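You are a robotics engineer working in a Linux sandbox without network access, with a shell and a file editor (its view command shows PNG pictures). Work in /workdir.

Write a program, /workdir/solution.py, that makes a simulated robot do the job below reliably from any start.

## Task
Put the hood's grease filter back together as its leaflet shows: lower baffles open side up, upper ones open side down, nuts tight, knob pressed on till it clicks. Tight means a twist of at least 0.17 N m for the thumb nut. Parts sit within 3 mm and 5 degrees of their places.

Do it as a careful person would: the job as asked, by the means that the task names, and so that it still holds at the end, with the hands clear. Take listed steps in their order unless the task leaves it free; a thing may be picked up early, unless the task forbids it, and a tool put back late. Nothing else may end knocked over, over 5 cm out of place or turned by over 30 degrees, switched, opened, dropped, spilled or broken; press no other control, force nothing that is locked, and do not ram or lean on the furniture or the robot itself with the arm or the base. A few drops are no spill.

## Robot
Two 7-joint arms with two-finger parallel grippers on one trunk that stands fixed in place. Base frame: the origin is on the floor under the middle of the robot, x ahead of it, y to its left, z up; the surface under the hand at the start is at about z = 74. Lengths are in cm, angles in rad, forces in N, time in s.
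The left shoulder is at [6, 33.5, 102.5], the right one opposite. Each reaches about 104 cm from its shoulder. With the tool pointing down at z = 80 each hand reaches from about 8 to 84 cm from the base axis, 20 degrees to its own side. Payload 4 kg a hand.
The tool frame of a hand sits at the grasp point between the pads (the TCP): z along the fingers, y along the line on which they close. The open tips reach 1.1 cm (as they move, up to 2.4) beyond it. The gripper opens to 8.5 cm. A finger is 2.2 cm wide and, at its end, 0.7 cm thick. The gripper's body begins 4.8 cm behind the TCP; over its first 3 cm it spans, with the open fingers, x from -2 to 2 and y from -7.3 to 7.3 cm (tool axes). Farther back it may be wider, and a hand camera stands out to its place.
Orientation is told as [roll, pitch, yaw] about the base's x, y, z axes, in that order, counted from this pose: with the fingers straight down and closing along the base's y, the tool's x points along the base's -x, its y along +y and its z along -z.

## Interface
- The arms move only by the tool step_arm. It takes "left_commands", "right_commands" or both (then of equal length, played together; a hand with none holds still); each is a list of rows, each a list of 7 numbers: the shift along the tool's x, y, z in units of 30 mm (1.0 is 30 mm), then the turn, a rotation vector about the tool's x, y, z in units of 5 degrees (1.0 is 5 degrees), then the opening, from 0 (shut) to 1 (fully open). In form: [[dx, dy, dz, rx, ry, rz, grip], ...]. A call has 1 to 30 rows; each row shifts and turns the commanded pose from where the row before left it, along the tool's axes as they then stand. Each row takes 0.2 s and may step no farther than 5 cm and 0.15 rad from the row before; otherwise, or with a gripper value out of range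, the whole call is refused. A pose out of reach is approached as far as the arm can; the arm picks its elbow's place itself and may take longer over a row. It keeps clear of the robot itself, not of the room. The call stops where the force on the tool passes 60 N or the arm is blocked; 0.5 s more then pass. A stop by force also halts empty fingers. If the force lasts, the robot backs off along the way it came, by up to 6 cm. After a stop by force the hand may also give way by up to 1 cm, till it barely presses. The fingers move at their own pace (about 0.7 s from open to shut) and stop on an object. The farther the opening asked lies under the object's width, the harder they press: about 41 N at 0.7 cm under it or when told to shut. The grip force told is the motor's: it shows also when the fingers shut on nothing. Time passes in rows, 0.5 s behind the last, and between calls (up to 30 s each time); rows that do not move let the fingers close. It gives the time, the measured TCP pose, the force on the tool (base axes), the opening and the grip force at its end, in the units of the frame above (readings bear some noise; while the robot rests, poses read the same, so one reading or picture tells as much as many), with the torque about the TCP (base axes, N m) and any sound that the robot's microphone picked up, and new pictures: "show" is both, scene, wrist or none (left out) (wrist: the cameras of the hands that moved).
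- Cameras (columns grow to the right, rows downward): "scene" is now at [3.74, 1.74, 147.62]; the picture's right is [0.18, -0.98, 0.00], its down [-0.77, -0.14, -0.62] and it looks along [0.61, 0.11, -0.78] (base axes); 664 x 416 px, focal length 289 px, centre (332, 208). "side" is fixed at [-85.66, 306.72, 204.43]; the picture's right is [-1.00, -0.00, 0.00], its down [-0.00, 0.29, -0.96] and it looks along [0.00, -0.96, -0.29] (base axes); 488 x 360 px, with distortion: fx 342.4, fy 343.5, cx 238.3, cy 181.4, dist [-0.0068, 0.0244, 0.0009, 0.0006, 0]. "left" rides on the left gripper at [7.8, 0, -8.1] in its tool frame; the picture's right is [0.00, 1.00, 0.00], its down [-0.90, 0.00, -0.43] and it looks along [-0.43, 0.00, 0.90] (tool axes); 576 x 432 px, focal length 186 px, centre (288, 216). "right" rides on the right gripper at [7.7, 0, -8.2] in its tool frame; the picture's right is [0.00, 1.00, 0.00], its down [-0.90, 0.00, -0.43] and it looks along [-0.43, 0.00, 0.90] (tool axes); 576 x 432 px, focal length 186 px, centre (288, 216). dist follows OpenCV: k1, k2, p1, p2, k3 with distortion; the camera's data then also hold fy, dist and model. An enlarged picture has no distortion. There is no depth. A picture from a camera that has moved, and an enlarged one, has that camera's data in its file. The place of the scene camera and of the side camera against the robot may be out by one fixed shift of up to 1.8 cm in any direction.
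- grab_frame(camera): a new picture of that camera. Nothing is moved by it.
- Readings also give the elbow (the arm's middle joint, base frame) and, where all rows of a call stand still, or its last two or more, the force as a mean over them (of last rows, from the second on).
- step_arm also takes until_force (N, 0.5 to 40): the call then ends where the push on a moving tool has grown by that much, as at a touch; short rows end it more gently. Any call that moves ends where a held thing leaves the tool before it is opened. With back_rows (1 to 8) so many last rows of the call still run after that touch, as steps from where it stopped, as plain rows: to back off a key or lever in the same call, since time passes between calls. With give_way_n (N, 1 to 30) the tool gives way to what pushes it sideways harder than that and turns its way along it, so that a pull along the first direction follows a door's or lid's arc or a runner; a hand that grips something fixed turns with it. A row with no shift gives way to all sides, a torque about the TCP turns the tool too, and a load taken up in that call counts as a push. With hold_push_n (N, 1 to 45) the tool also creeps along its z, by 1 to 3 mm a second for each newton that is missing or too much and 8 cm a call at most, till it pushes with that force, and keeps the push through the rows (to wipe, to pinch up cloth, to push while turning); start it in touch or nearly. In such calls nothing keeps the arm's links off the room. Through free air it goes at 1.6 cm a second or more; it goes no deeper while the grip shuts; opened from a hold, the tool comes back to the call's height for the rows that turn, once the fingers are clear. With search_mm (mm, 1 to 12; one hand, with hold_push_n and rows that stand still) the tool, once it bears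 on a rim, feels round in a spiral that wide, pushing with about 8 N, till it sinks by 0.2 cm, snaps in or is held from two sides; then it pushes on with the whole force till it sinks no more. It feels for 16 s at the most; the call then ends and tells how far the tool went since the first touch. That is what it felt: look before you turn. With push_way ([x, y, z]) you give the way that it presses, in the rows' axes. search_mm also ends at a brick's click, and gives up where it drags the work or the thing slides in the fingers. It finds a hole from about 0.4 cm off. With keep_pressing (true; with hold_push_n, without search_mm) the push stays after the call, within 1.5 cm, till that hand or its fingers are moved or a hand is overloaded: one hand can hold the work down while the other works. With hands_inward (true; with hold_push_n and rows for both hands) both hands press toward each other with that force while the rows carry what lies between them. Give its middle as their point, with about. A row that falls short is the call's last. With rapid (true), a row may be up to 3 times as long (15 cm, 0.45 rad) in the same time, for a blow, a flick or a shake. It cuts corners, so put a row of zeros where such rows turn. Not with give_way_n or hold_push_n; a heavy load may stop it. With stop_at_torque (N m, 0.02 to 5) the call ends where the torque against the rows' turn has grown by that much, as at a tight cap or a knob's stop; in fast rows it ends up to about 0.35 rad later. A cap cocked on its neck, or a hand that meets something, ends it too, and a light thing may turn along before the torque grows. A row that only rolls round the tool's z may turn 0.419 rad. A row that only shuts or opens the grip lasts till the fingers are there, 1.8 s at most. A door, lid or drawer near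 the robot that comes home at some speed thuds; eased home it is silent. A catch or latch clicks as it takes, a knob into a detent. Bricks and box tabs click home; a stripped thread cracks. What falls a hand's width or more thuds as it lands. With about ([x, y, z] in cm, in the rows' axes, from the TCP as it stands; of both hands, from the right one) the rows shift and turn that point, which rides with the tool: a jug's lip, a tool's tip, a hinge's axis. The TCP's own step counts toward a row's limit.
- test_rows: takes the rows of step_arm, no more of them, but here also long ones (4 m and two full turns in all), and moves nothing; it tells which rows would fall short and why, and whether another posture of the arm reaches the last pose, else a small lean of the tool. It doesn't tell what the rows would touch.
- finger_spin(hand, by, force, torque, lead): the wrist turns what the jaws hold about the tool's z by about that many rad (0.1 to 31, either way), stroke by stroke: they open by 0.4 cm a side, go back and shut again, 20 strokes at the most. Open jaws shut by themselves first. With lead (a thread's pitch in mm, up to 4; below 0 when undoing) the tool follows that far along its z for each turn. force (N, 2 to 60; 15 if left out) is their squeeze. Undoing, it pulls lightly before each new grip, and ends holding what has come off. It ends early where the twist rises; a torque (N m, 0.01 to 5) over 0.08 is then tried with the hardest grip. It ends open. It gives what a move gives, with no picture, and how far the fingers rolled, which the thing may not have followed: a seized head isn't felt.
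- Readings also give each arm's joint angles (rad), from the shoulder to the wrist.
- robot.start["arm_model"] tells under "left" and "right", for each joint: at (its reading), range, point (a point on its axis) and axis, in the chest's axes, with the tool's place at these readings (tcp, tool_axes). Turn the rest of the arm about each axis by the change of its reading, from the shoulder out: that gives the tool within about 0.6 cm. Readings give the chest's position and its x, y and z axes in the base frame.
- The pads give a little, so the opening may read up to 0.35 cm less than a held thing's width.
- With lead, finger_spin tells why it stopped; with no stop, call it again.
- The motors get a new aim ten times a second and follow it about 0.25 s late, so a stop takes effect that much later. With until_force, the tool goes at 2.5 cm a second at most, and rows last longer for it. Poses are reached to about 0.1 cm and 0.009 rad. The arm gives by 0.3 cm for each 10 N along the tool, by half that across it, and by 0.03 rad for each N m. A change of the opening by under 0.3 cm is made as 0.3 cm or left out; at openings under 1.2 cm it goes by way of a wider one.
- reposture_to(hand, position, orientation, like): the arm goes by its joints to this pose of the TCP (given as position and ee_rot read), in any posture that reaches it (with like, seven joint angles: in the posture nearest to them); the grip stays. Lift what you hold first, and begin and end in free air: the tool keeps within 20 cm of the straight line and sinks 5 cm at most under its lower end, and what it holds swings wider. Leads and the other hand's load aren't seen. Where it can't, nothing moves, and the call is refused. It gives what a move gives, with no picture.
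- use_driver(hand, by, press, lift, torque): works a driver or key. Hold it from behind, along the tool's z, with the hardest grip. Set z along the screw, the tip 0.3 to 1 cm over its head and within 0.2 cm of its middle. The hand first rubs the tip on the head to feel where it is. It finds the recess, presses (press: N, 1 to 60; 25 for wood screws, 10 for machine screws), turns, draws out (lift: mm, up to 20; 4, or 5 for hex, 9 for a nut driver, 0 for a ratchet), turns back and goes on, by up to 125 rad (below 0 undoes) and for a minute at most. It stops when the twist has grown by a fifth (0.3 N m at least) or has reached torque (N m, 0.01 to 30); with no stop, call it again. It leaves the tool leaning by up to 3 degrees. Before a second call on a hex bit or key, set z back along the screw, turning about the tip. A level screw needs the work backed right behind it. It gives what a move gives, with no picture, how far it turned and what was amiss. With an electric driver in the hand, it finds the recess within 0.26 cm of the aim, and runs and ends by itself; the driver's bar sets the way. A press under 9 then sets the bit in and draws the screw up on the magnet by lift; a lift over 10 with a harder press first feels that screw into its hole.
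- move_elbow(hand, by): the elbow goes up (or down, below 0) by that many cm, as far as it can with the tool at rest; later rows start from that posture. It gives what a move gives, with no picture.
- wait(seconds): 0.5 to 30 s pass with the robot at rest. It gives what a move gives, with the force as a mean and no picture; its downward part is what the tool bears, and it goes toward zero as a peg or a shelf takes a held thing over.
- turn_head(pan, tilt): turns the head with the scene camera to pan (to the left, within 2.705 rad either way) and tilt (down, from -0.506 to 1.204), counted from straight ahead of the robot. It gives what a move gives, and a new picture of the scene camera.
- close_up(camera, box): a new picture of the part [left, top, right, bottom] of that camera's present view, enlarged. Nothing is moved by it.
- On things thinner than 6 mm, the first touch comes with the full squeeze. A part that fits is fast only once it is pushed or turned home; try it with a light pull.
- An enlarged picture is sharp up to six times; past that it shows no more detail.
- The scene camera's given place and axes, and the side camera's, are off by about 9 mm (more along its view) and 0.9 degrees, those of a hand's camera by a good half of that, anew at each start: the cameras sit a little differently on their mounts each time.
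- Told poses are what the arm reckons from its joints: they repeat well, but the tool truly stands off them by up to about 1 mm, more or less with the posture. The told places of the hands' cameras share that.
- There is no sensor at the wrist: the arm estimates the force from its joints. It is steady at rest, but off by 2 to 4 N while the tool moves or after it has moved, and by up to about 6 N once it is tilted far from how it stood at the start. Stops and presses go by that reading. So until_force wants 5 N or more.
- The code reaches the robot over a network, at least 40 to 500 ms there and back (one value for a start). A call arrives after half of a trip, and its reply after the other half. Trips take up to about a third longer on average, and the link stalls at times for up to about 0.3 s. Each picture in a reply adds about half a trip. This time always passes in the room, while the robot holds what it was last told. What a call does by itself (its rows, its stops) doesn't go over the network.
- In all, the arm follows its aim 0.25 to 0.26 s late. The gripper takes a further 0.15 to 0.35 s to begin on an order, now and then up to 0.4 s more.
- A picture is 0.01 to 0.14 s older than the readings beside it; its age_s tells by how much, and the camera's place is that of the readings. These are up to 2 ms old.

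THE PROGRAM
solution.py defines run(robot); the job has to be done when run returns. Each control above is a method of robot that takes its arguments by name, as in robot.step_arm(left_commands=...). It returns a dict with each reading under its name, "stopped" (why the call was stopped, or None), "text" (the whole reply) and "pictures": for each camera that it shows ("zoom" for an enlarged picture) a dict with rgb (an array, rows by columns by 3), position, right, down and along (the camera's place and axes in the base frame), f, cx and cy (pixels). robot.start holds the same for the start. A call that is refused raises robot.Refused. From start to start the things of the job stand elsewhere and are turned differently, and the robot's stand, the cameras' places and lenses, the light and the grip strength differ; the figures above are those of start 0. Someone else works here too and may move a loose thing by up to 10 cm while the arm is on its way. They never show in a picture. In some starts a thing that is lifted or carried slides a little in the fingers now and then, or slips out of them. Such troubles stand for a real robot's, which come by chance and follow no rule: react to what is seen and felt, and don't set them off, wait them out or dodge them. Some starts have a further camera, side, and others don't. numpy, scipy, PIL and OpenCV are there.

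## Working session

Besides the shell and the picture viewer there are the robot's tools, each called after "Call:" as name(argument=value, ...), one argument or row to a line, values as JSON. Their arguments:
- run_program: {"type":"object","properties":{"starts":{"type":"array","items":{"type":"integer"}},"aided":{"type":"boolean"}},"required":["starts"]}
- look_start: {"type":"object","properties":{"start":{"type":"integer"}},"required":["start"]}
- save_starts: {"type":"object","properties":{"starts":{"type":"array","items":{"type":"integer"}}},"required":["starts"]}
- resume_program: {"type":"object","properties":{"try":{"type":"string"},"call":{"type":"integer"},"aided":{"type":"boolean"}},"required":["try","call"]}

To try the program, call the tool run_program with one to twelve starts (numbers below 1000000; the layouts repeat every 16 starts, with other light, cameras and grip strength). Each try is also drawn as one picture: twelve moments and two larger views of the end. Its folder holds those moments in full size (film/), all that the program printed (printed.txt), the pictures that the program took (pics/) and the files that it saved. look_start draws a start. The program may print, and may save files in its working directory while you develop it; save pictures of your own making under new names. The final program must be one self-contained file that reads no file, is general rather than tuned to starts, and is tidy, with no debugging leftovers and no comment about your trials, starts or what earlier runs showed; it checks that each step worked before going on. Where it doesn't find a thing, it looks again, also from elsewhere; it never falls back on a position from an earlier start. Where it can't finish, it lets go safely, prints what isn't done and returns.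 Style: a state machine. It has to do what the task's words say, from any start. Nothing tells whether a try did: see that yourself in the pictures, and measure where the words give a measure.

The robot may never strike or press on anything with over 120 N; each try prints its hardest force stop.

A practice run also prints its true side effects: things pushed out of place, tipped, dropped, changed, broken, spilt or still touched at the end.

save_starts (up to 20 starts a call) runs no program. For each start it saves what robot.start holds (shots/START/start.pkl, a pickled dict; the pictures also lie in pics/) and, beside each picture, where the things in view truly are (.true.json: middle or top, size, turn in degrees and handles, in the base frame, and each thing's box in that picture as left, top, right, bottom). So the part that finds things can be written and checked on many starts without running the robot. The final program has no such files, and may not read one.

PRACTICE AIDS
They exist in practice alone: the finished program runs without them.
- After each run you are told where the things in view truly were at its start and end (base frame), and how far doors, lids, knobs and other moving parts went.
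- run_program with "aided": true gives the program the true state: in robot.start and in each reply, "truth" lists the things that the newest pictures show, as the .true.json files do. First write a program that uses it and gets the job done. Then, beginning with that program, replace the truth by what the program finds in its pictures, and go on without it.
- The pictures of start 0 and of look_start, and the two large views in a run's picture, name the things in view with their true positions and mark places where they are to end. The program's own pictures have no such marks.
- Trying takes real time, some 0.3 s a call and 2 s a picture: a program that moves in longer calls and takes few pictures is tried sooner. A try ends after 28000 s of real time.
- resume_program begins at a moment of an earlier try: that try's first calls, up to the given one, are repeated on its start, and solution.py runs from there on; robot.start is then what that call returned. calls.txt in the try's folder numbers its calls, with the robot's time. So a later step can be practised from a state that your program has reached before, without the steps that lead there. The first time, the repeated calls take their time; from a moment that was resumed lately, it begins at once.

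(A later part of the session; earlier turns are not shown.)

```bash
cd /workdir; sed -n '98,116p' runs/016_start1/trace.txt | cut -c1-260; echo; sed -n '274,392p' runs/016_start7/trace.txt | cut -c1-230
```

```text
  [51] t=129.7 r step_a n=5  p=[68.86, -16.45, 83.49] r=[0.003, 0.201, -3.124] F=[0.1, -0.1, -3.0] w=3.0 g=29.1 ey=-22.88 J=[0.3, 0.9, 0.1, 1.2, -0.0, 0.8, -0.2] 
  [52] t=133.6 r step_a n=16  p=[41.46, -0.03, 90.89] r=[0.0, 0.201, -3.138] F=[-0.1, -0.4, -0.7] w=3.0 g=29.4 ey=-17.4 J=[1.0, 0.5, 0.2, 1.8, 0.1, 0.8, -0.9] 
state turn_over
    fit#54 v16 UPPER q=0.84 at [41.937, -0.06, 87.729, 0.0, -0.004, 0.004] d=[-0.003, -0.031, -0.241, 0.0, -0.003, 0.0]
  [54] t=137.9 r step_a n=16  p=[41.27, -0.73, 88.17] r=[-0.979, 0.127, 2.953] F=[0.9, 1.7, 1.5] w=3.0 g=28.6 ey=-52.71 J=[-0.5, 1.1, -1.2, 2.3, -0.4, -0.4, 0.2] the right upper arm leant on something, up to 28 N | stops so far: 1 | stopped in row 11 (right ha
Trouble: stopped in row 11 (right hand): the arm was blocked (upper arm on something outside); the commanded pose is now the measured one
state recover
  [55] t=138.9 r step_a n=2  p=[41.26, -0.74, 88.16] r=[-0.979, 0.128, 2.955] F=[0.9, 1.6, 1.5] w=3.0 g=29.2 ey=-52.71 J=[-0.5, 1.1, -1.2, 2.3, -0.4, -0.4, 0.2] stops so far: 1
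  [56] t=140.0 r step_a n=2  p=[41.26, -0.73, 90.17] r=[-0.979, 0.129, 2.955] F=[1.6, 2.1, -1.0] w=3.0 g=28.5 ey=-52.51 J=[-0.5, 1.1, -1.3, 2.3, -0.4, -0.3, 0.2] stops so far: 1
  [57] t=144.8 r move_e n=0 {'by': 15} p=[41.26, -0.73, 90.2] r=[-0.981, 0.129, 2.955] F=[1.9, 1.7, 1.0] w=3.0 g=28.6 ey=-31.41 J=[0.1, 0.6, -0.2, 2.4, 1.2, -0.8, -1.6] stops so far: 1
  [58] t=148.7 r step_a n=16  p=[68.89, -16.47, 83.67] r=[0.0, 0.198, -3.126] F=[-1.5, 0.0, -1.2] w=3.0 g=28.5 ey=-12.4 J=[0.7, 1.0, 0.8, 1.3, 2.4, -1.0, -2.9] stops so far: 1
  [59] t=149.9 r move_e n=0 {'by': 15} p=[68.93, -16.47, 83.69] r=[0.0, 0.198, -3.128] F=[-0.7, 0.3, -1.8] w=3.0 g=28.3 ey=-14.78 J=[0.6, 0.9, 0.6, 1.2, 2.6, -0.9, -3.0] right hand out of reach, approached as far as the arm can: row 1 | stops so far: 1
  [60] t=155.0 r step_a n=22 {'until_force': 7} p=[68.94, -16.49, 78.46] r=[0.0, 0.199, -3.128] F=[-1.0, -0.5, 2.0] w=3.0 g=29.3 ey=-11.51 J=[0.7, 1.0, 0.8, 1.3, 2.3, -0.9, -2.9] stops so far: 1
  [61] t=156.7 r step_a n=1  p=[68.87, -16.48, 78.27] r=[0.0, 0.199, -3.128] F=[-0.3, -0.1, -1.3] w=3.48 g=0.1 ey=-11.4 J=[0.7, 1.0, 0.8, 1.3, 2.3, -0.9, -2.9] stops so far: 1
  [62] t=158.2 r step_a n=4  p=[68.01, -16.48, 82.77] r=[0.0, 0.199, -3.128] F=[0.5, 0.2, -2.3] w=3.48 g=0.0 ey=-11.59 J=[0.7, 1.0, 0.8, 1.3, 2.4, -1.0, -2.9] stops so far: 1
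  [63] t=161.6 r step_a n=13  p=[46.01, -37.03, 101.43] r=[-0.002, -0.002, -3.135] F=[1.0, 1.0, -0.9] w=3.48 g=0.0 ey=-20.7 J=[0.8, 0.5, 1.3, 1.7, 2.7, -1.3, -2.6] stops so far: 1
  [64] t=163.5 r move_e n=0 {'by': 15} p=[46.07, -37.02, 101.43] r=[0.0, -0.004, -3.135] F=[-0.7, 0.6, -0.7] w=3.48 g=0.0 ey=-27.79 J=[0.5, 0.3, 0.8, 1.7, 2.9, -1.2, -2.8] right hand out of reach, approached as far as the arm can: row 1 | stops so far: 1
  [65] t=176.9 r repost n=0 {'position': [46.07, -37.02, 101.43], 'orientation': [0.0, -0.004, -3.135], 'like': [-0.002, 0.257, 0.133, 1.672, -0.037, 1.216, 0.138]} p=[46.04, -37.01, 101.44] r=[0.002, 0.0, -3.131] F=[0.7, -0.7, -1.2] w=3.48 g=0.0 ey=-33.7 J=[-
state survey

state turn_over
    fit#110 v43 NUT q=0.86 at [42.046, -0.015, 88.003, 0.001, -0.003, -0.002] d=[-0.015, -0.065, -0.027, 0.001, 0.001, -0.0]
  [166] t=440.0 r step_a n=15  p=[42.07, -2.06, 86.02] r=[-1.567, 0.002, 3.136] F=[-0.9, 2.8, 0.2] w=2.44 g=37.5 ey=-56.0 J=[-0.6, 1.5, -0.8, 2.0, -1.2, 0.8, 1.5] hardest press of base, trunk or arm so far: 32 N | stops so far: 3
  [167] t=442.4 r move_e n=0 {'by': 15} p=[42.07, -2.04, 86.02] r=[-1.567, 0.004, 3.136] F=[-0.4, 2.7, -0.5] w=2.44 g=36.8 ey=-36.9 J=[-0.1, 1.2, -0.1, 2.0, -1.5, 1.5, 1.7] right hand out of reach, approached as far as the arm can
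  [168] t=446.9 l step_a n=15  p=[41.99, 10.52, 88.33] r=[0.004, 0.115, 1.564] F=[-0.1, -2.3, 0.0] w=2.71 g=0.0 ey=22.6 J=[0.6, 0.4, 0.2, 1.9, -0.3, 0.8, 1.3] hardest press of base, trunk or arm so far: 32 N | stops so far: 3
  [169] t=450.8 l step_a n=15  p=[42.02, 7.14, 85.96] r=[2.936, 1.567, -1.784] F=[-1.2, -1.3, -0.2] w=2.71 g=0.1 ey=61.6 J=[-0.7, 1.5, -0.8, 2.0, -0.9, 0.7, 2.9] hardest press of base, trunk or arm so far: 32 N | stops so far: 3
  [170] t=452.2 l move_e n=0 {'by': 15} p=[42.02, 7.13, 85.94] r=[-2.819, 1.571, -1.255] F=[-0.7, -2.5, -0.4] w=2.71 g=0.2 ey=56.5 J=[-0.6, 1.4, -0.6, 2.0, -1.1, 1.0, 3.1] left hand out of reach, approached as far as the arm can: 
  [171] t=453.5 l step_a n=3  p=[41.97, 4.49, 85.93] r=[2.793, 1.571, -1.927] F=[-0.7, -1.6, 0.3] w=2.71 g=0.0 ey=56.79 J=[-0.6, 1.4, -0.7, 2.0, -1.2, 0.8, 3.1] hardest press of base, trunk or arm so far: 32 N | stops so far: 3
  [172] t=454.5 l move_e n=0 {'by': 15} p=[41.97, 4.49, 85.94] r=[2.964, 1.571, -1.755] F=[-1.0, -1.6, 0.4] w=2.71 g=0.0 ey=56.8 J=[-0.6, 1.4, -0.7, 2.0, -1.2, 0.8, 3.1] left hand out of reach, approached as far as the arm can: ro
  [173] t=456.0 l step_a n=4 {'until_force': 9} p=[42.01, 2.62, 85.92] r=[2.885, 1.571, -1.834] F=[-0.7, -1.1, -0.6] w=2.71 g=0.0 ey=57.03 J=[-0.6, 1.5, -0.8, 2.0, -1.2, 0.8, 3.1] hardest press of base, trunk or arm so far: 32 N |
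  [174] t=457.0 l move_e n=0 {'by': 15} p=[42.02, 2.65, 85.93] r=[2.995, 1.571, -1.724] F=[-0.5, -1.2, -0.6] w=2.71 g=0.0 ey=56.99 J=[-0.6, 1.5, -0.8, 2.0, -1.2, 0.8, 3.1] left hand out of reach, approached as far as the arm can: 
  [175] t=458.5 l step_a n=1  p=[42.0, 2.64, 85.93] r=[3.141, 1.571, -1.578] F=[-0.5, -1.6, -0.1] w=1.31 g=36.3 ey=56.99 J=[-0.6, 1.5, -0.8, 2.0, -1.2, 0.8, 3.1] hardest press of base, trunk or arm so far: 32 N | stops so far: 3
  [176] t=459.8 r step_a n=1  p=[42.07, -2.05, 86.08] r=[-1.566, 0.002, 3.135] F=[-0.4, 2.3, 0.2] w=3.04 g=0.0 ey=-36.92 J=[-0.1, 1.2, -0.1, 2.0, -1.5, 1.5, 1.7] hardest press of base, trunk or arm so far: 32 N | stops so far: 3
  [177] t=461.2 r step_a n=4  p=[42.04, -6.59, 86.06] r=[-1.566, 0.002, 3.135] F=[0.1, 3.5, -0.2] w=3.04 g=0.0 ey=-40.3 J=[-0.2, 1.2, -0.1, 2.0, -1.4, 1.5, 1.7] hardest press of base, trunk or arm so far: 32 N | stops so far: 3
  [178] t=465.3 r step_a n=13  p=[42.03, -4.78, 88.39] r=[-0.23, 0.003, 3.138] F=[1.7, 2.1, -1.1] w=3.04 g=0.1 ey=-16.38 J=[1.0, 0.5, 0.6, 1.9, -0.7, 0.8, 0.0] hardest press of base, trunk or arm so far: 32 N | stops so far: 3
  [179] t=468.6 r step_a n=13  p=[45.99, -37.03, 101.4] r=[-0.009, -0.002, -3.14] F=[2.0, 2.4, -0.2] w=3.04 g=0.0 ey=-26.6 J=[0.5, 0.3, 0.9, 1.7, -0.3, 1.3, 0.4] hardest press of base, trunk or arm so far: 32 N | stops so far: 3
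  [180] t=472.1 l step_a n=14  p=[42.06, -0.0, 89.42] r=[0.001, 0.005, 1.571] F=[1.6, -1.2, -1.3] w=1.31 g=36.7 ey=14.79 J=[0.9, 0.6, 0.3, 1.6, -0.2, 1.0, 1.0] hardest press of base, trunk or arm so far: 32 N | stops so far: 3
  [181] t=473.3 l step_a n=2  p=[41.95, -0.06, 91.39] r=[0.0, 0.003, 1.567] F=[0.4, -2.4, -1.4] w=1.31 g=36.5 ey=15.52 J=[0.9, 0.6, 0.3, 1.6, -0.2, 1.0, 1.0] hardest press of base, trunk or arm so far: 32 N | stops so far: 3
  [182] t=475.8 l step_a n=9  p=[41.99, -0.04, 83.85] r=[0.004, -0.002, 2.348] F=[1.4, -1.9, 1.2] w=1.31 g=36.6 ey=10.18 J=[1.0, 0.7, 0.5, 1.7, -0.4, 0.9, 0.4] hardest press of base, trunk or arm so far: 32 N | stops so far: 3
state set_down
    fit#111 v44 UPTURNED_NUT q=0.85 at [41.979, -0.11, 80.5, -0.003, 0.003, -0.794] d=[0.049, -0.044, 0.05, 0.0, -0.001, -0.0]
  [184] t=482.6 l step_a n=28 {'until_force': 7} p=[41.95, -0.11, 77.36] r=[0.002, -0.002, 2.348] F=[-0.6, -1.5, 4.8] w=1.31 g=37.0 ey=7.8 J=[1.0, 0.8, 0.4, 1.7, -0.5, 0.7, 0.4] hardest press of base, trunk or arm so far: 32 N | s
  [185] t=484.6 l step_a n=1  p=[41.94, -0.1, 77.36] r=[0.002, -0.002, 2.348] F=[0.0, -1.4, 0.8] w=1.91 g=0.1 ey=7.8 J=[1.0, 0.8, 0.4, 1.7, -0.5, 0.7, 0.4] hardest press of base, trunk or arm so far: 32 N | stops so far: 3
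  [186] t=486.0 l step_a n=3  p=[41.97, -0.07, 80.12] r=[0.004, -0.002, 2.348] F=[0.6, -1.9, -0.3] w=1.91 g=0.0 ey=8.79 J=[1.0, 0.7, 0.4, 1.7, -0.4, 0.8, 0.4] hardest press of base, trunk or arm so far: 32 N | stops so far: 3
state choose
state examine
  [187] t=487.5 l step_a n=4  p=[41.91, -0.02, 84.67] r=[0.004, -0.002, 2.348] F=[-0.8, -2.2, -1.4] w=1.91 g=0.0 ey=10.59 J=[1.0, 0.7, 0.5, 1.7, -0.4, 0.9, 0.4] hardest press of base, trunk or arm so far: 32 N | stops so far: 3
  [188] t=491.8 l step_a n=14  p=[45.88, 36.89, 101.32] r=[0.0, -0.001, -3.137] F=[-0.9, -1.6, -0.5] w=1.91 g=0.0 ey=26.21 J=[0.6, 0.3, 0.9, 1.7, -0.3, 1.3, 0.4] hardest press of base, trunk or arm so far: 32 N | stops so far: 3
  [189] t=496.4 r step_a n=14  p=[40.32, -7.01, 83.93] r=[0.0, 0.152, -3.138] F=[1.6, 1.4, 0.2] w=5.04 g=0.0 ey=-12.0 J=[1.2, 0.6, 0.7, 2.0, -0.5, 0.6, -0.3] hardest press of base, trunk or arm so far: 32 N | stops so far: 3
  [191] t=499.0 r step_a n=8  p=[40.32, -19.0, 83.82] r=[0.0, 0.152, -3.136] F=[0.6, 1.5, 0.4] w=5.04 g=0.1 ey=-19.19 J=[0.9, 0.4, 0.6, 2.2, -0.4, 0.5, 0.0] hardest press of base, trunk or arm so far: 32 N | stops so far: 3
    fit#112 v45 KNOB q=0.89 at [47.278, -12.6, 73.949, 0.0, 0.0, 0.0] d=[0.278, 0.4, -0.051, 0.0, 0.0, 0.0]
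    fit#113 v45 UPTURNED_KNOB q=0.18 at [46.954, -12.721, 74.004, 0.0, 0.0, 0.0] d=[-0.046, 0.279, 0.004, 0.0, 0.0, 0.0]
state judge
is knob
state pick_up
grip knob right 0.0 2.3 0.0 [42.  0. 86.] 0.0
  [193] t=502.6 r step_a n=9  p=[47.28, -12.54, 82.18] r=[-0.005, 0.0, -2.751] F=[0.2, 1.0, -0.4] w=3.63 g=0.0 ey=-15.41 J=[0.8, 0.7, 0.5, 1.8, -0.4, 0.8, 0.3] hardest press of base, trunk or arm so far: 32 N | stops so far: 3
    fit#114 v47 KNOB q=0.86 at [47.228, -12.589, 73.913, -0.0, 0.0, 0.393] d=[-0.043, 0.029, -0.037, 0.0, 0.0, -0.0]
  [195] t=504.4 r step_a n=3  p=[47.25, -12.59, 79.39] r=[-0.005, 0.0, -2.751] F=[0.6, 1.1, -0.5] w=3.63 g=0.1 ey=-14.81 J=[0.7, 0.7, 0.4, 1.8, -0.4, 0.7, 0.3] hardest press of base, trunk or arm so far: 32 N | stops so far: 3
  [196] t=505.6 r step_a n=2  p=[47.19, -12.51, 79.35] r=[0.0, 0.0, -2.745] F=[0.7, 0.3, -1.3] w=3.63 g=0.1 ey=-14.69 J=[0.7, 0.7, 0.4, 1.8, -0.4, 0.7, 0.3] hardest press of base, trunk or arm so far: 32 N | stops so far: 3
  [197] t=507.0 r step_a n=4 {'until_force': 9} p=[47.23, -12.5, 77.53] r=[0.0, -0.002, -2.745] F=[0.7, 0.9, -0.5] w=3.63 g=0.2 ey=-14.3 J=[0.7, 0.7, 0.4, 1.8, -0.4, 0.7, 0.3] hardest press of base, trunk or arm so far: 32 N | sto
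  [198] t=508.5 r step_a n=1  p=[47.25, -12.53, 77.53] r=[0.0, 0.0, -2.745] F=[0.7, 0.9, -0.5] w=2.28 g=36.8 ey=-14.3 J=[0.7, 0.7, 0.4, 1.8, -0.4, 0.7, 0.3] hardest press of base, trunk or arm so far: 32 N | stops so far: 3
  [199] t=510.4 r step_a n=6  p=[47.24, -12.45, 84.19] r=[0.002, 0.0, -2.743] F=[1.7, 1.6, -0.7] w=2.28 g=37.2 ey=-15.68 J=[0.8, 0.6, 0.5, 1.8, -0.4, 0.8, 0.3] hardest press of base, trunk or arm so far: 32 N | stops so far: 3
  [200] t=512.9 r step_a n=9  p=[41.89, 0.07, 91.54] r=[0.005, -0.001, -3.133] F=[0.6, 2.2, -0.8] w=2.28 g=36.6 ey=-11.22 J=[1.1, 0.6, 0.7, 1.6, -0.4, 1.1, -0.4] hardest press of base, trunk or arm so far: 32 N | stops so far: 3
state turn_over
    fit#115 v48 KNOB q=0.82 at [41.864, 0.053, 87.913, -0.005, 0.004, 0.009] d=[-0.023, 0.001, -0.027, 0.0, 0.003, 0.0]
  [202] t=517.1 r step_a n=15  p=[41.95, -2.27, 86.03] r=[-1.574, 0.0, -3.142] F=[0.5, 4.0, 0.4] w=2.28 g=36.9 ey=-43.3 J=[-0.2, 1.3, -0.3, 2.0, -1.5, 1.3, 1.7] hardest press of base, trunk or arm so far: 32 N | stops so far: 3
  [203] t=518.7 r move_e n=0 {'by': 15} p=[41.9, -2.22, 86.06] r=[-1.573, 0.0, -3.14] F=[0.5, 2.7, 0.3] w=2.28 g=36.9 ey=-35.29 J=[-0.0, 1.2, -0.0, 2.0, -1.5, 1.5, 1.7] right hand out of reach, approached as far as the arm can: ro
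  [204] t=519.7 r step_a n=2  p=[42.04, -2.37, 86.01] r=[-1.573, 0.0, -3.142] F=[0.6, 2.8, 0.3] w=2.28 g=37.1 ey=-35.41 J=[-0.0, 1.2, -0.0, 2.0, -1.5, 1.5, 1.7] hardest press of base, trunk or arm so far: 32 N | stops so far: 3
  [205] t=523.6 l step_a n=15  p=[42.03, 10.53, 88.24] r=[-0.002, 0.108, 1.574] F=[0.1, -3.0, -0.1] w=2.92 g=0.1 ey=21.49 J=[0.7, 0.4, 0.3, 1.9, -0.3, 0.8, 1.4] hardest press of base, trunk or arm so far: 32 N | stops so far: 3
  [206] t=527.3 l step_a n=15  p=[42.02, 7.12, 85.85] r=[-3.065, 1.567, -1.492] F=[-0.7, -0.8, 0.4] w=2.92 g=0.0 ey=59.71 J=[-0.7, 1.4, -0.7, 2.0, -1.0, 0.8, 3.0] hardest press of base, trunk or arm so far: 32 N | stops so far: 3
  [207] t=528.5 l move_e n=0 {'by': 15} p=[42.02, 7.11, 85.85] r=[-3.075, 1.57, -1.503] F=[-1.0, -1.7, 0.1] w=2.92 g=0.1 ey=57.58 J=[-0.6, 1.4, -0.6, 2.0, -1.1, 0.9, 3.0] left hand out of reach, approached as far as the arm can: r
  [208] t=529.8 l step_a n=3  p=[42.04, 4.43, 85.85] r=[-3.023, 1.571, -1.451] F=[-2.1, -1.8, 0.8] w=2.92 g=0.1 ey=57.59 J=[-0.6, 1.4, -0.7, 2.0, -1.1, 0.8, 3.1] hardest press of base, trunk or arm so far: 32 N | stops so far: 3
  [209] t=530.8 l move_e n=0 {'by': 15} p=[42.04, 4.44, 85.85] r=[-2.804, 1.571, -1.231] F=[-2.2, -2.0, 0.9] w=2.92 g=0.1 ey=57.6 J=[-0.6, 1.4, -0.7, 2.0, -1.1, 0.8, 3.1] left hand out of reach, approached as far as the arm can: r
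  [210] t=531.8 l step_a n=2  p=[41.99, 4.58, 86.0] r=[2.569, 1.571, -2.141] F=[0.0, -2.5, 0.9] w=2.92 g=0.2 ey=58.31 J=[-0.6, 1.5, -0.8, 2.0, -1.1, 0.8, 3.0] hardest press of base, trunk or arm so far: 32 N | stops so far: 3
  [211] t=533.3 l step_a n=4 {'until_force': 9} p=[42.08, 2.78, 85.99] r=[-2.737, 1.571, -1.164] F=[-2.0, -1.8, 0.7] w=2.92 g=0.0 ey=59.33 J=[-0.7, 1.5, -0.9, 2.0, -1.1, 0.6, 3.0] hardest press of base, trunk or arm so far: 32 N |
  [212] t=534.5 l move_e n=0 {'by': 15} p=[42.04, 2.75, 86.0] r=[-2.302, 1.571, -0.728] F=[-1.3, -1.6, 0.7] w=2.92 g=0.0 ey=57.69 J=[-0.6, 1.5, -0.8, 2.0, -1.1, 0.7, 3.1] left hand out of reach, approached as far as the arm can: r
  [213] t=536.0 l step_a n=1  p=[41.99, 2.74, 86.0] r=[-2.824, 1.571, -1.253] F=[-3.6, -1.8, 0.7] w=1.56 g=37.1 ey=57.69 J=[-0.6, 1.5, -0.8, 2.0, -1.1, 0.7, 3.1] hardest press of base, trunk or arm so far: 32 N | stops so far: 3
  [214] t=537.3 r step_a n=1  p=[42.02, -2.34, 86.02] r=[-1.564, 0.0, 3.14] F=[-0.1, 2.8, 0.1] w=2.92 g=0.1 ey=-35.29 J=[-0.0, 1.2, -0.0, 2.0, -1.5, 1.5, 1.7] hardest press of base, trunk or arm so far: 32 N | stops so far: 3
  [215] t=538.8 r step_a n=4  p=[42.02, -6.81, 86.01] r=[-1.562, 0.0, 3.14] F=[-0.1, 4.0, 1.2] w=2.92 g=0.0 ey=-38.19 J=[-0.1, 1.2, 0.0, 2.0, -1.4, 1.6, 1.7] hardest press of base, trunk or arm so far: 32 N | stops so far: 3
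  [216] t=542.2 r step_a n=13  p=[42.04, -4.99, 88.46] r=[-0.229, 0.005, 3.141] F=[2.2, 1.8, -0.3] w=2.92 g=0.1 ey=-15.31 J=[1.0, 0.5, 0.7, 1.9, -0.7, 0.9, 0.1] hardest press of base, trunk or arm so far: 32 N | stops so far: 3
  [217] t=545.5 r step_a n=13  p=[45.95, -37.12, 101.25] r=[-0.009, 0.0, 3.138] F=[0.2, 1.9, -0.5] w=2.92 g=0.1 ey=-25.7 J=[0.6, 0.3, 0.9, 1.7, -0.3, 1.3, 0.4] hardest press of base, trunk or arm so far: 32 N | stops so far: 3
  [218] t=549.8 l step_a n=14  p=[42.0, 0.01, 90.08] r=[-0.005, 0.002, 1.572] F=[0.2, -1.1, 0.3] w=1.56 g=36.4 ey=15.19 J=[0.9, 0.6, 0.3, 1.6, -0.2, 1.0, 1.0] hardest press of base, trunk or arm so far: 32 N | stops so far: 3
  [219] t=551.0 l step_a n=2  p=[42.0, 0.1, 92.02] r=[-0.005, 0.002, 1.572] F=[0.1, -2.0, 0.3] w=1.56 g=37.1 ey=15.89 J=[0.9, 0.5, 0.3, 1.6, -0.2, 1.1, 1.0] hardest press of base, trunk or arm so far: 32 N | stops so far: 3
  [220] t=553.5 l step_a n=9  p=[39.03, 4.59, 84.57] r=[-0.001, 0.0, 2.356] F=[-0.3, -3.9, 0.7] w=1.56 g=36.7 ey=13.4 J=[1.0, 0.6, 0.5, 1.8, -0.4, 0.8, 0.4] hardest press of base, trunk or arm so far: 32 N | stops so far: 3
state set_down
    fit#116 v49 UPTURNED_KNOB q=0.78 at [39.007, 4.584, 80.349, 0.005, 0.012, -0.786] d=[-0.012, -0.025, -0.101, -0.001, 0.012, -0.0]
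  [222] t=560.3 l step_a n=28 {'until_force': 7} p=[38.99, 4.55, 78.2] r=[-0.002, 0.011, 2.356] F=[-0.5, -1.2, 2.6] w=1.56 g=37.1 ey=11.11 J=[1.0, 0.7, 0.4, 1.9, -0.4, 0.6, 0.5] hardest press of base, trunk or arm so far: 32 N | s
  [223] t=561.9 l step_a n=1  p=[38.99, 4.53, 78.2] r=[-0.002, 0.011, 2.354] F=[-0.3, -1.6, 2.0] w=2.05 g=0.0 ey=11.11 J=[1.0, 0.7, 0.4, 1.9, -0.4, 0.6, 0.5] hardest press of base, trunk or arm so far: 32 N | stops so far: 3
  [224] t=563.0 l step_a n=2  p=[39.07, 4.52, 81.23] r=[-0.002, 0.016, 2.356] F=[1.4, -2.1, -0.3] w=2.05 g=0.0 ey=12.41 J=[1.0, 0.6, 0.4, 1.9, -0.4, 0.7, 0.4] hardest press of base, trunk or arm so far: 32 N | stops so far: 3
state choose
state examine
  [225] t=563.8 l step_a n=1  p=[38.96, 4.52, 84.43] r=[0.0, 0.016, 2.356] F=[0.8, -2.7, 0.1] w=2.05 g=0.1 ey=13.92 J=[1.0, 0.6, 0.4, 1.9, -0.3, 0.8, 0.4] hardest press of base, trunk or arm so far: 32 N | stops so far: 3
  [226] t=568.1 l step_a n=12  p=[32.27, 10.42, 83.78] r=[0.005, 0.148, -3.14] F=[-0.5, -1.6, 0.1] w=5.04 g=0.0 ey=15.09 J=[1.4, 0.4, 0.7, 2.3, -0.5, 0.5, -0.3] hardest press of base, trunk or arm so far: 32 N | stops so far: 3
  [228] t=570.7 l step_a n=8  p=[32.27, -1.56, 83.82] r=[0.005, 0.148, -3.14] F=[0.8, 0.2, 0.6] w=5.04 g=0.1 ey=8.5 J=[1.5, 0.6, 0.8, 2.0, -0.5, 0.7, -0.5] hardest press of base, trunk or arm so far: 32 N | stops so far: 3
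    fit#117 v50 KNOB q=0.46 at [39.072, 4.478, 73.804, 0.0, 0.0, -0.786] d=[0.075, 0.024, -0.196, 0.0, 0.0, -0.0]
    fit#118 v50 UPTURNED_KNOB q=0.86 at [39.07, 4.488, 74.071, 0.0, 0.0, -0.786] d=[0.066, 0.029, 0.071, 0.0, 0.0, -0.0]
state judge
is upturned knob
state pick_up
grip upturned knob left 0.0 1.58 0.0 [42.  0. 86.] 0.0
  [230] t=574.9 l step_a n=12  p=[39.15, 4.41, 82.75] r=[0.0, 0.007, 2.358] F=[0.8, -1.8, 0.2] w=2.83 g=0.0 ey=13.01 J=[1.0, 0.6, 0.4, 1.9, -0.4, 0.7, 0.4] hardest press of base, trunk or arm so far: 32 N | stops so far: 3
    fit#119 v52 UPTURNED_KNOB q=0.87 at [39.041, 4.46, 74.018, 0.0, 0.001, -0.785] d=[-0.001, -0.04, -0.052, -0.0, 0.001, -0.0]
  [232] t=576.8 l step_a n=3  p=[39.1, 4.43, 79.96] r=[0.0, 0.007, 2.358] F=[-0.4, -2.2, 0.9] w=2.83 g=0.1 ey=11.61 J=[1.0, 0.7, 0.4, 1.9, -0.4, 0.7, 0.4] hardest press of base, trunk or arm so far: 32 N | stops so far: 3
  [233] t=578.3 l step_a n=4 {'until_force': 9} p=[39.08, 4.35, 78.17] r=[0.0, 0.007, 2.358] F=[0.0, -2.1, 1.0] w=2.83 g=0.1 ey=10.9 J=[1.0, 0.7, 0.4, 1.9, -0.4, 0.6, 0.5] hardest press of base, trunk or arm so far: 32 N | stops s
  [234] t=579.6 l step_a n=1  p=[39.06, 4.36, 78.16] r=[0.0, 0.007, 2.358] F=[0.1, -2.2, 0.9] w=1.52 g=36.6 ey=10.9 J=[1.0, 0.7, 0.4, 1.9, -0.4, 0.6, 0.5] hardest press of base, trunk or arm so far: 32 N | stops so far: 3
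  [235] t=581.4 l step_a n=6  p=[39.09, 4.38, 84.64] r=[0.0, 0.007, 2.358] F=[1.0, -2.3, -1.9] w=1.52 g=36.5 ey=13.73 J=[1.0, 0.6, 0.4, 1.8, -0.3, 0.8, 0.4] hardest press of base, trunk or arm so far: 32 N | stops so far: 3
  [236] t=583.9 l step_a n=9  p=[42.03, -0.02, 92.19] r=[0.002, 0.003, 3.142] F=[1.3, -2.4, -0.8] w=1.52 g=36.6 ey=10.99 J=[1.2, 0.6, 0.7, 1.6, -0.4, 1.1, -0.4] hardest press of base, trunk or arm so far: 32 N | stops so far: 3
state turn_over
    fit#120 v53 UPTURNED_KNOB q=0.77 at [41.955, -0.057, 88.036, -0.002, 0.017, 0.0] d=[-0.087, -0.029, -0.034, -0.0, 0.02, -0.0]
  [238] t=588.3 l step_a n=15  p=[42.09, 2.86, 85.99] r=[1.579, 0.005, -3.117] F=[0.1, -1.9, -0.7] w=1.52 g=36.8 ey=39.71 J=[-0.2, 1.2, -0.2, 2.1, -1.5, 1.4, 1.7] hardest press of base, trunk or arm so far: 32 N | stops so far: 3
  [239] t=589.4 l step_a n=2  p=[42.04, 2.91, 86.0] r=[1.564, 0.0, -3.128] F=[-0.4, -2.6, -0.4] w=1.52 g=36.7 ey=39.5 J=[-0.2, 1.2, -0.2, 2.1, -1.5, 1.4, 1.7] hardest press of base, trunk or arm so far: 32 N | stops so far: 3
  [240] t=593.1 r step_a n=15  p=[41.99, -10.64, 88.31] r=[0.003, 0.113, -1.569] F=[1.5, 2.1, 0.0] w=3.61 g=0.0 ey=-21.1 J=[0.7, 0.4, 0.4, 1.9, -0.4, 0.8, 1.4] hardest press of base, trunk or arm so far: 32 N | stops so far: 3
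  [241] t=596.8 r step_a n=15  p=[42.11, -7.26, 85.96] r=[3.129, 1.558, 1.553] F=[-0.2, 3.9, 0.3] w=3.61 g=0.0 ey=-57.0 J=[-0.6, 1.4, -0.6, 2.0, -1.1, 1.0, 3.1] hardest press of base, trunk or arm so far: 32 N | stops so far: 3
  [242] t=597.7 r move_e n=0 {'by': 15} p=[42.03, -7.27, 85.96] r=[3.095, 1.564, 1.519] F=[0.2, 4.2, 0.5] w=3.61 g=0.1 ey=-56.91 J=[-0.6, 1.4, -0.6, 2.0, -1.1, 1.0, 3.1] right hand out of reach, approached as far as the arm can: r
  [243] t=599.0 r step_a n=3  p=[42.08, -4.59, 85.95] r=[3.098, 1.564, 1.522] F=[-0.7, 3.0, 0.5] w=3.61 g=0.0 ey=-57.51 J=[-0.6, 1.4, -0.7, 2.0, -1.1, 0.8, 3.1] hardest press of base, trunk or arm so far: 32 N | stops so far: 3
  [244] t=600.0 r move_e n=0 {'by': 15} p=[42.07, -4.59, 85.95] r=[3.079, 1.564, 1.503] F=[-1.1, 2.9, 0.6] w=3.61 g=0.0 ey=-57.52 J=[-0.6, 1.4, -0.7, 2.0, -1.2, 0.8, 3.1] right hand out of reach, approached as far as the arm can: 
  [245] t=601.1 r step_a n=2  p=[41.98, -4.58, 85.97] r=[0.373, 1.571, -1.196] F=[-0.9, 2.8, 0.9] w=3.61 g=0.1 ey=-57.9 J=[-0.6, 1.4, -0.7, 2.0, -1.1, 0.8, 3.0] hardest press of base, trunk or arm so far: 32 N | stops so far: 3
  [246] t=602.5 r step_a n=4 {'until_force': 9} p=[41.8, -2.5, 86.1] r=[0.745, 1.564, -0.815] F=[-0.7, 3.0, 1.1] w=3.61 g=0.1 ey=-58.8 J=[-0.6, 1.5, -0.9, 2.0, -1.1, 0.7, 3.0] the right upper arm leant on something, up to 30 N | h
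  [247] t=603.7 r move_e n=0 {'by': 15} p=[41.95, -2.75, 86.02] r=[0.358, 1.571, -1.211] F=[-0.3, 3.8, 1.3] w=3.61 g=0.1 ey=-57.3 J=[-0.6, 1.5, -0.8, 2.0, -1.2, 0.7, 3.1] right hand out of reach, approached as far as the arm can: 
  [248] t=605.0 r step_a n=1  p=[41.97, -2.77, 86.02] r=[0.832, 1.571, -0.737] F=[0.5, 3.6, 1.2] w=2.28 g=36.9 ey=-57.3 J=[-0.6, 1.5, -0.8, 2.0, -1.2, 0.7, 3.1] hardest press of base, trunk or arm so far: 32 N | stops so far: 3
  [249] t=606.3 l step_a n=1  p=[42.02, 2.9, 86.01] r=[1.564, -0.002, -3.127] F=[-1.6, -1.7, -0.7] w=2.12 g=0.0 ey=39.52 J=[-0.2, 1.2, -0.2, 2.1, -1.5, 1.4, 1.7] hardest press of base, trunk or arm so far: 32 N | stops so far: 3
  [250] t=607.8 l step_a n=4  p=[41.91, 7.41, 86.08] r=[1.564, -0.002, -3.127] F=[-1.1, -1.7, 0.9] w=2.12 g=0.1 ey=42.7 J=[-0.2, 1.2, -0.1, 2.0, -1.4, 1.4, 1.7] hardest press of base, trunk or arm so far: 32 N | stops so far: 3
  [251] t=611.1 l step_a n=13  p=[41.97, 5.58, 88.41] r=[0.234, 0.003, -3.117] F=[-1.6, -0.8, 1.0] w=2.12 g=0.0 ey=16.79 J=[0.9, 0.5, 0.6, 1.9, -0.7, 0.8, 0.0] hardest press of base, trunk or arm so far: 32 N | stops so far: 3
  [252] t=614.2 l step_a n=12  p=[45.9, 37.1, 101.29] r=[0.009, 0.002, -3.135] F=[0.7, -1.1, -1.0] w=2.12 g=0.1 ey=26.78 J=[0.5, 0.3, 0.9, 1.7, -0.3, 1.2, 0.4] hardest press of base, trunk or arm so far: 32 N | stops so far: 3
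  [253] t=618.4 r step_a n=14  p=[41.9, 0.02, 90.01] r=[-0.002, -0.002, -1.566] F=[1.6, 1.1, -0.2] w=2.28 g=36.8 ey=-15.1 J=[0.9, 0.6, 0.3, 1.6, -0.2, 1.0, 1.0] hardest press of base, trunk or arm so far: 32 N | stops so far: 3
  [254] t=619.8 r step_a n=2  p=[41.93, 0.01, 92.0] r=[-0.002, -0.002, -1.564] F=[2.6, 0.6, -0.3] w=2.28 g=37.1 ey=-15.8 J=[0.9, 0.5, 0.3, 1.6, -0.2, 1.1, 1.0] hardest press of base, trunk or arm so far: 32 N | stops so far: 3
  [255] t=622.4 r step_a n=9  p=[40.44, -5.96, 84.52] r=[0.0, -0.002, -2.353] F=[1.9, 1.8, -0.5] w=2.28 g=36.4 ey=-13.82 J=[1.0, 0.6, 0.5, 1.8, -0.4, 0.8, 0.5] hardest press of base, trunk or arm so far: 32 N | stops so far: 3
state set_down
    fit#121 v54 KNOB q=0.79 at [40.472, -6.027, 80.266, 0.002, 0.0, 0.789] d=[-0.016, -0.07, -0.204, 0.002, -0.003, -0.0]
  [257] t=629.0 r step_a n=27 {'until_force': 7} p=[40.39, -6.01, 78.18] r=[0.0, -0.002, -2.353] F=[1.0, 1.4, 5.1] w=2.28 g=36.8 ey=-11.6 J=[0.9, 0.7, 0.4, 1.9, -0.4, 0.6, 0.5] hardest press of base, trunk or arm so far: 32 N | st
  [258] t=631.0 r step_a n=1  p=[40.38, -6.01, 78.19] r=[0.0, -0.002, -2.353] F=[1.6, 1.9, 1.0] w=2.76 g=0.1 ey=-11.6 J=[0.9, 0.7, 0.4, 1.9, -0.4, 0.6, 0.5] hardest press of base, trunk or arm so far: 32 N | stops so far: 3
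  [259] t=632.1 r step_a n=2  p=[40.37, -6.0, 81.04] r=[0.0, 0.0, -2.351] F=[1.7, 1.2, -0.9] w=2.76 g=0.1 ey=-12.8 J=[0.9, 0.6, 0.4, 1.9, -0.4, 0.7, 0.5] hardest press of base, trunk or arm so far: 32 N | stops so far: 3
state choose
state finish
  [260] t=633.6 r step_a n=4  p=[40.45, -5.95, 85.55] r=[0.0, -0.004, -2.353] F=[1.1, 1.1, -0.7] w=2.76 g=0.1 ey=-14.6 J=[1.0, 0.6, 0.5, 1.8, -0.3, 0.8, 0.4] hardest press of base, trunk or arm so far: 32 N | stops so far: 3
  [261] t=636.9 r step_a n=13  p=[45.94, -37.11, 101.4] r=[0.0, -0.002, 3.138] F=[0.8, 0.8, -1.0] w=2.76 g=0.0 ey=-26.79 J=[0.5, 0.3, 0.9, 1.7, -0.2, 1.3, 0.4] hardest press of base, trunk or arm so far: 32 N | stops so far: 3
Not done: lower baffle, lower baffle, lower baffle, lower baffle, lower baffle, upper baffle, upper baffle, upper baffle, upper baffle, clamp bar, clamp bar, thumb nut, thumb nut, thumb nut, thumb nut, knob
real time 650 troubles 3 cpu 80
```

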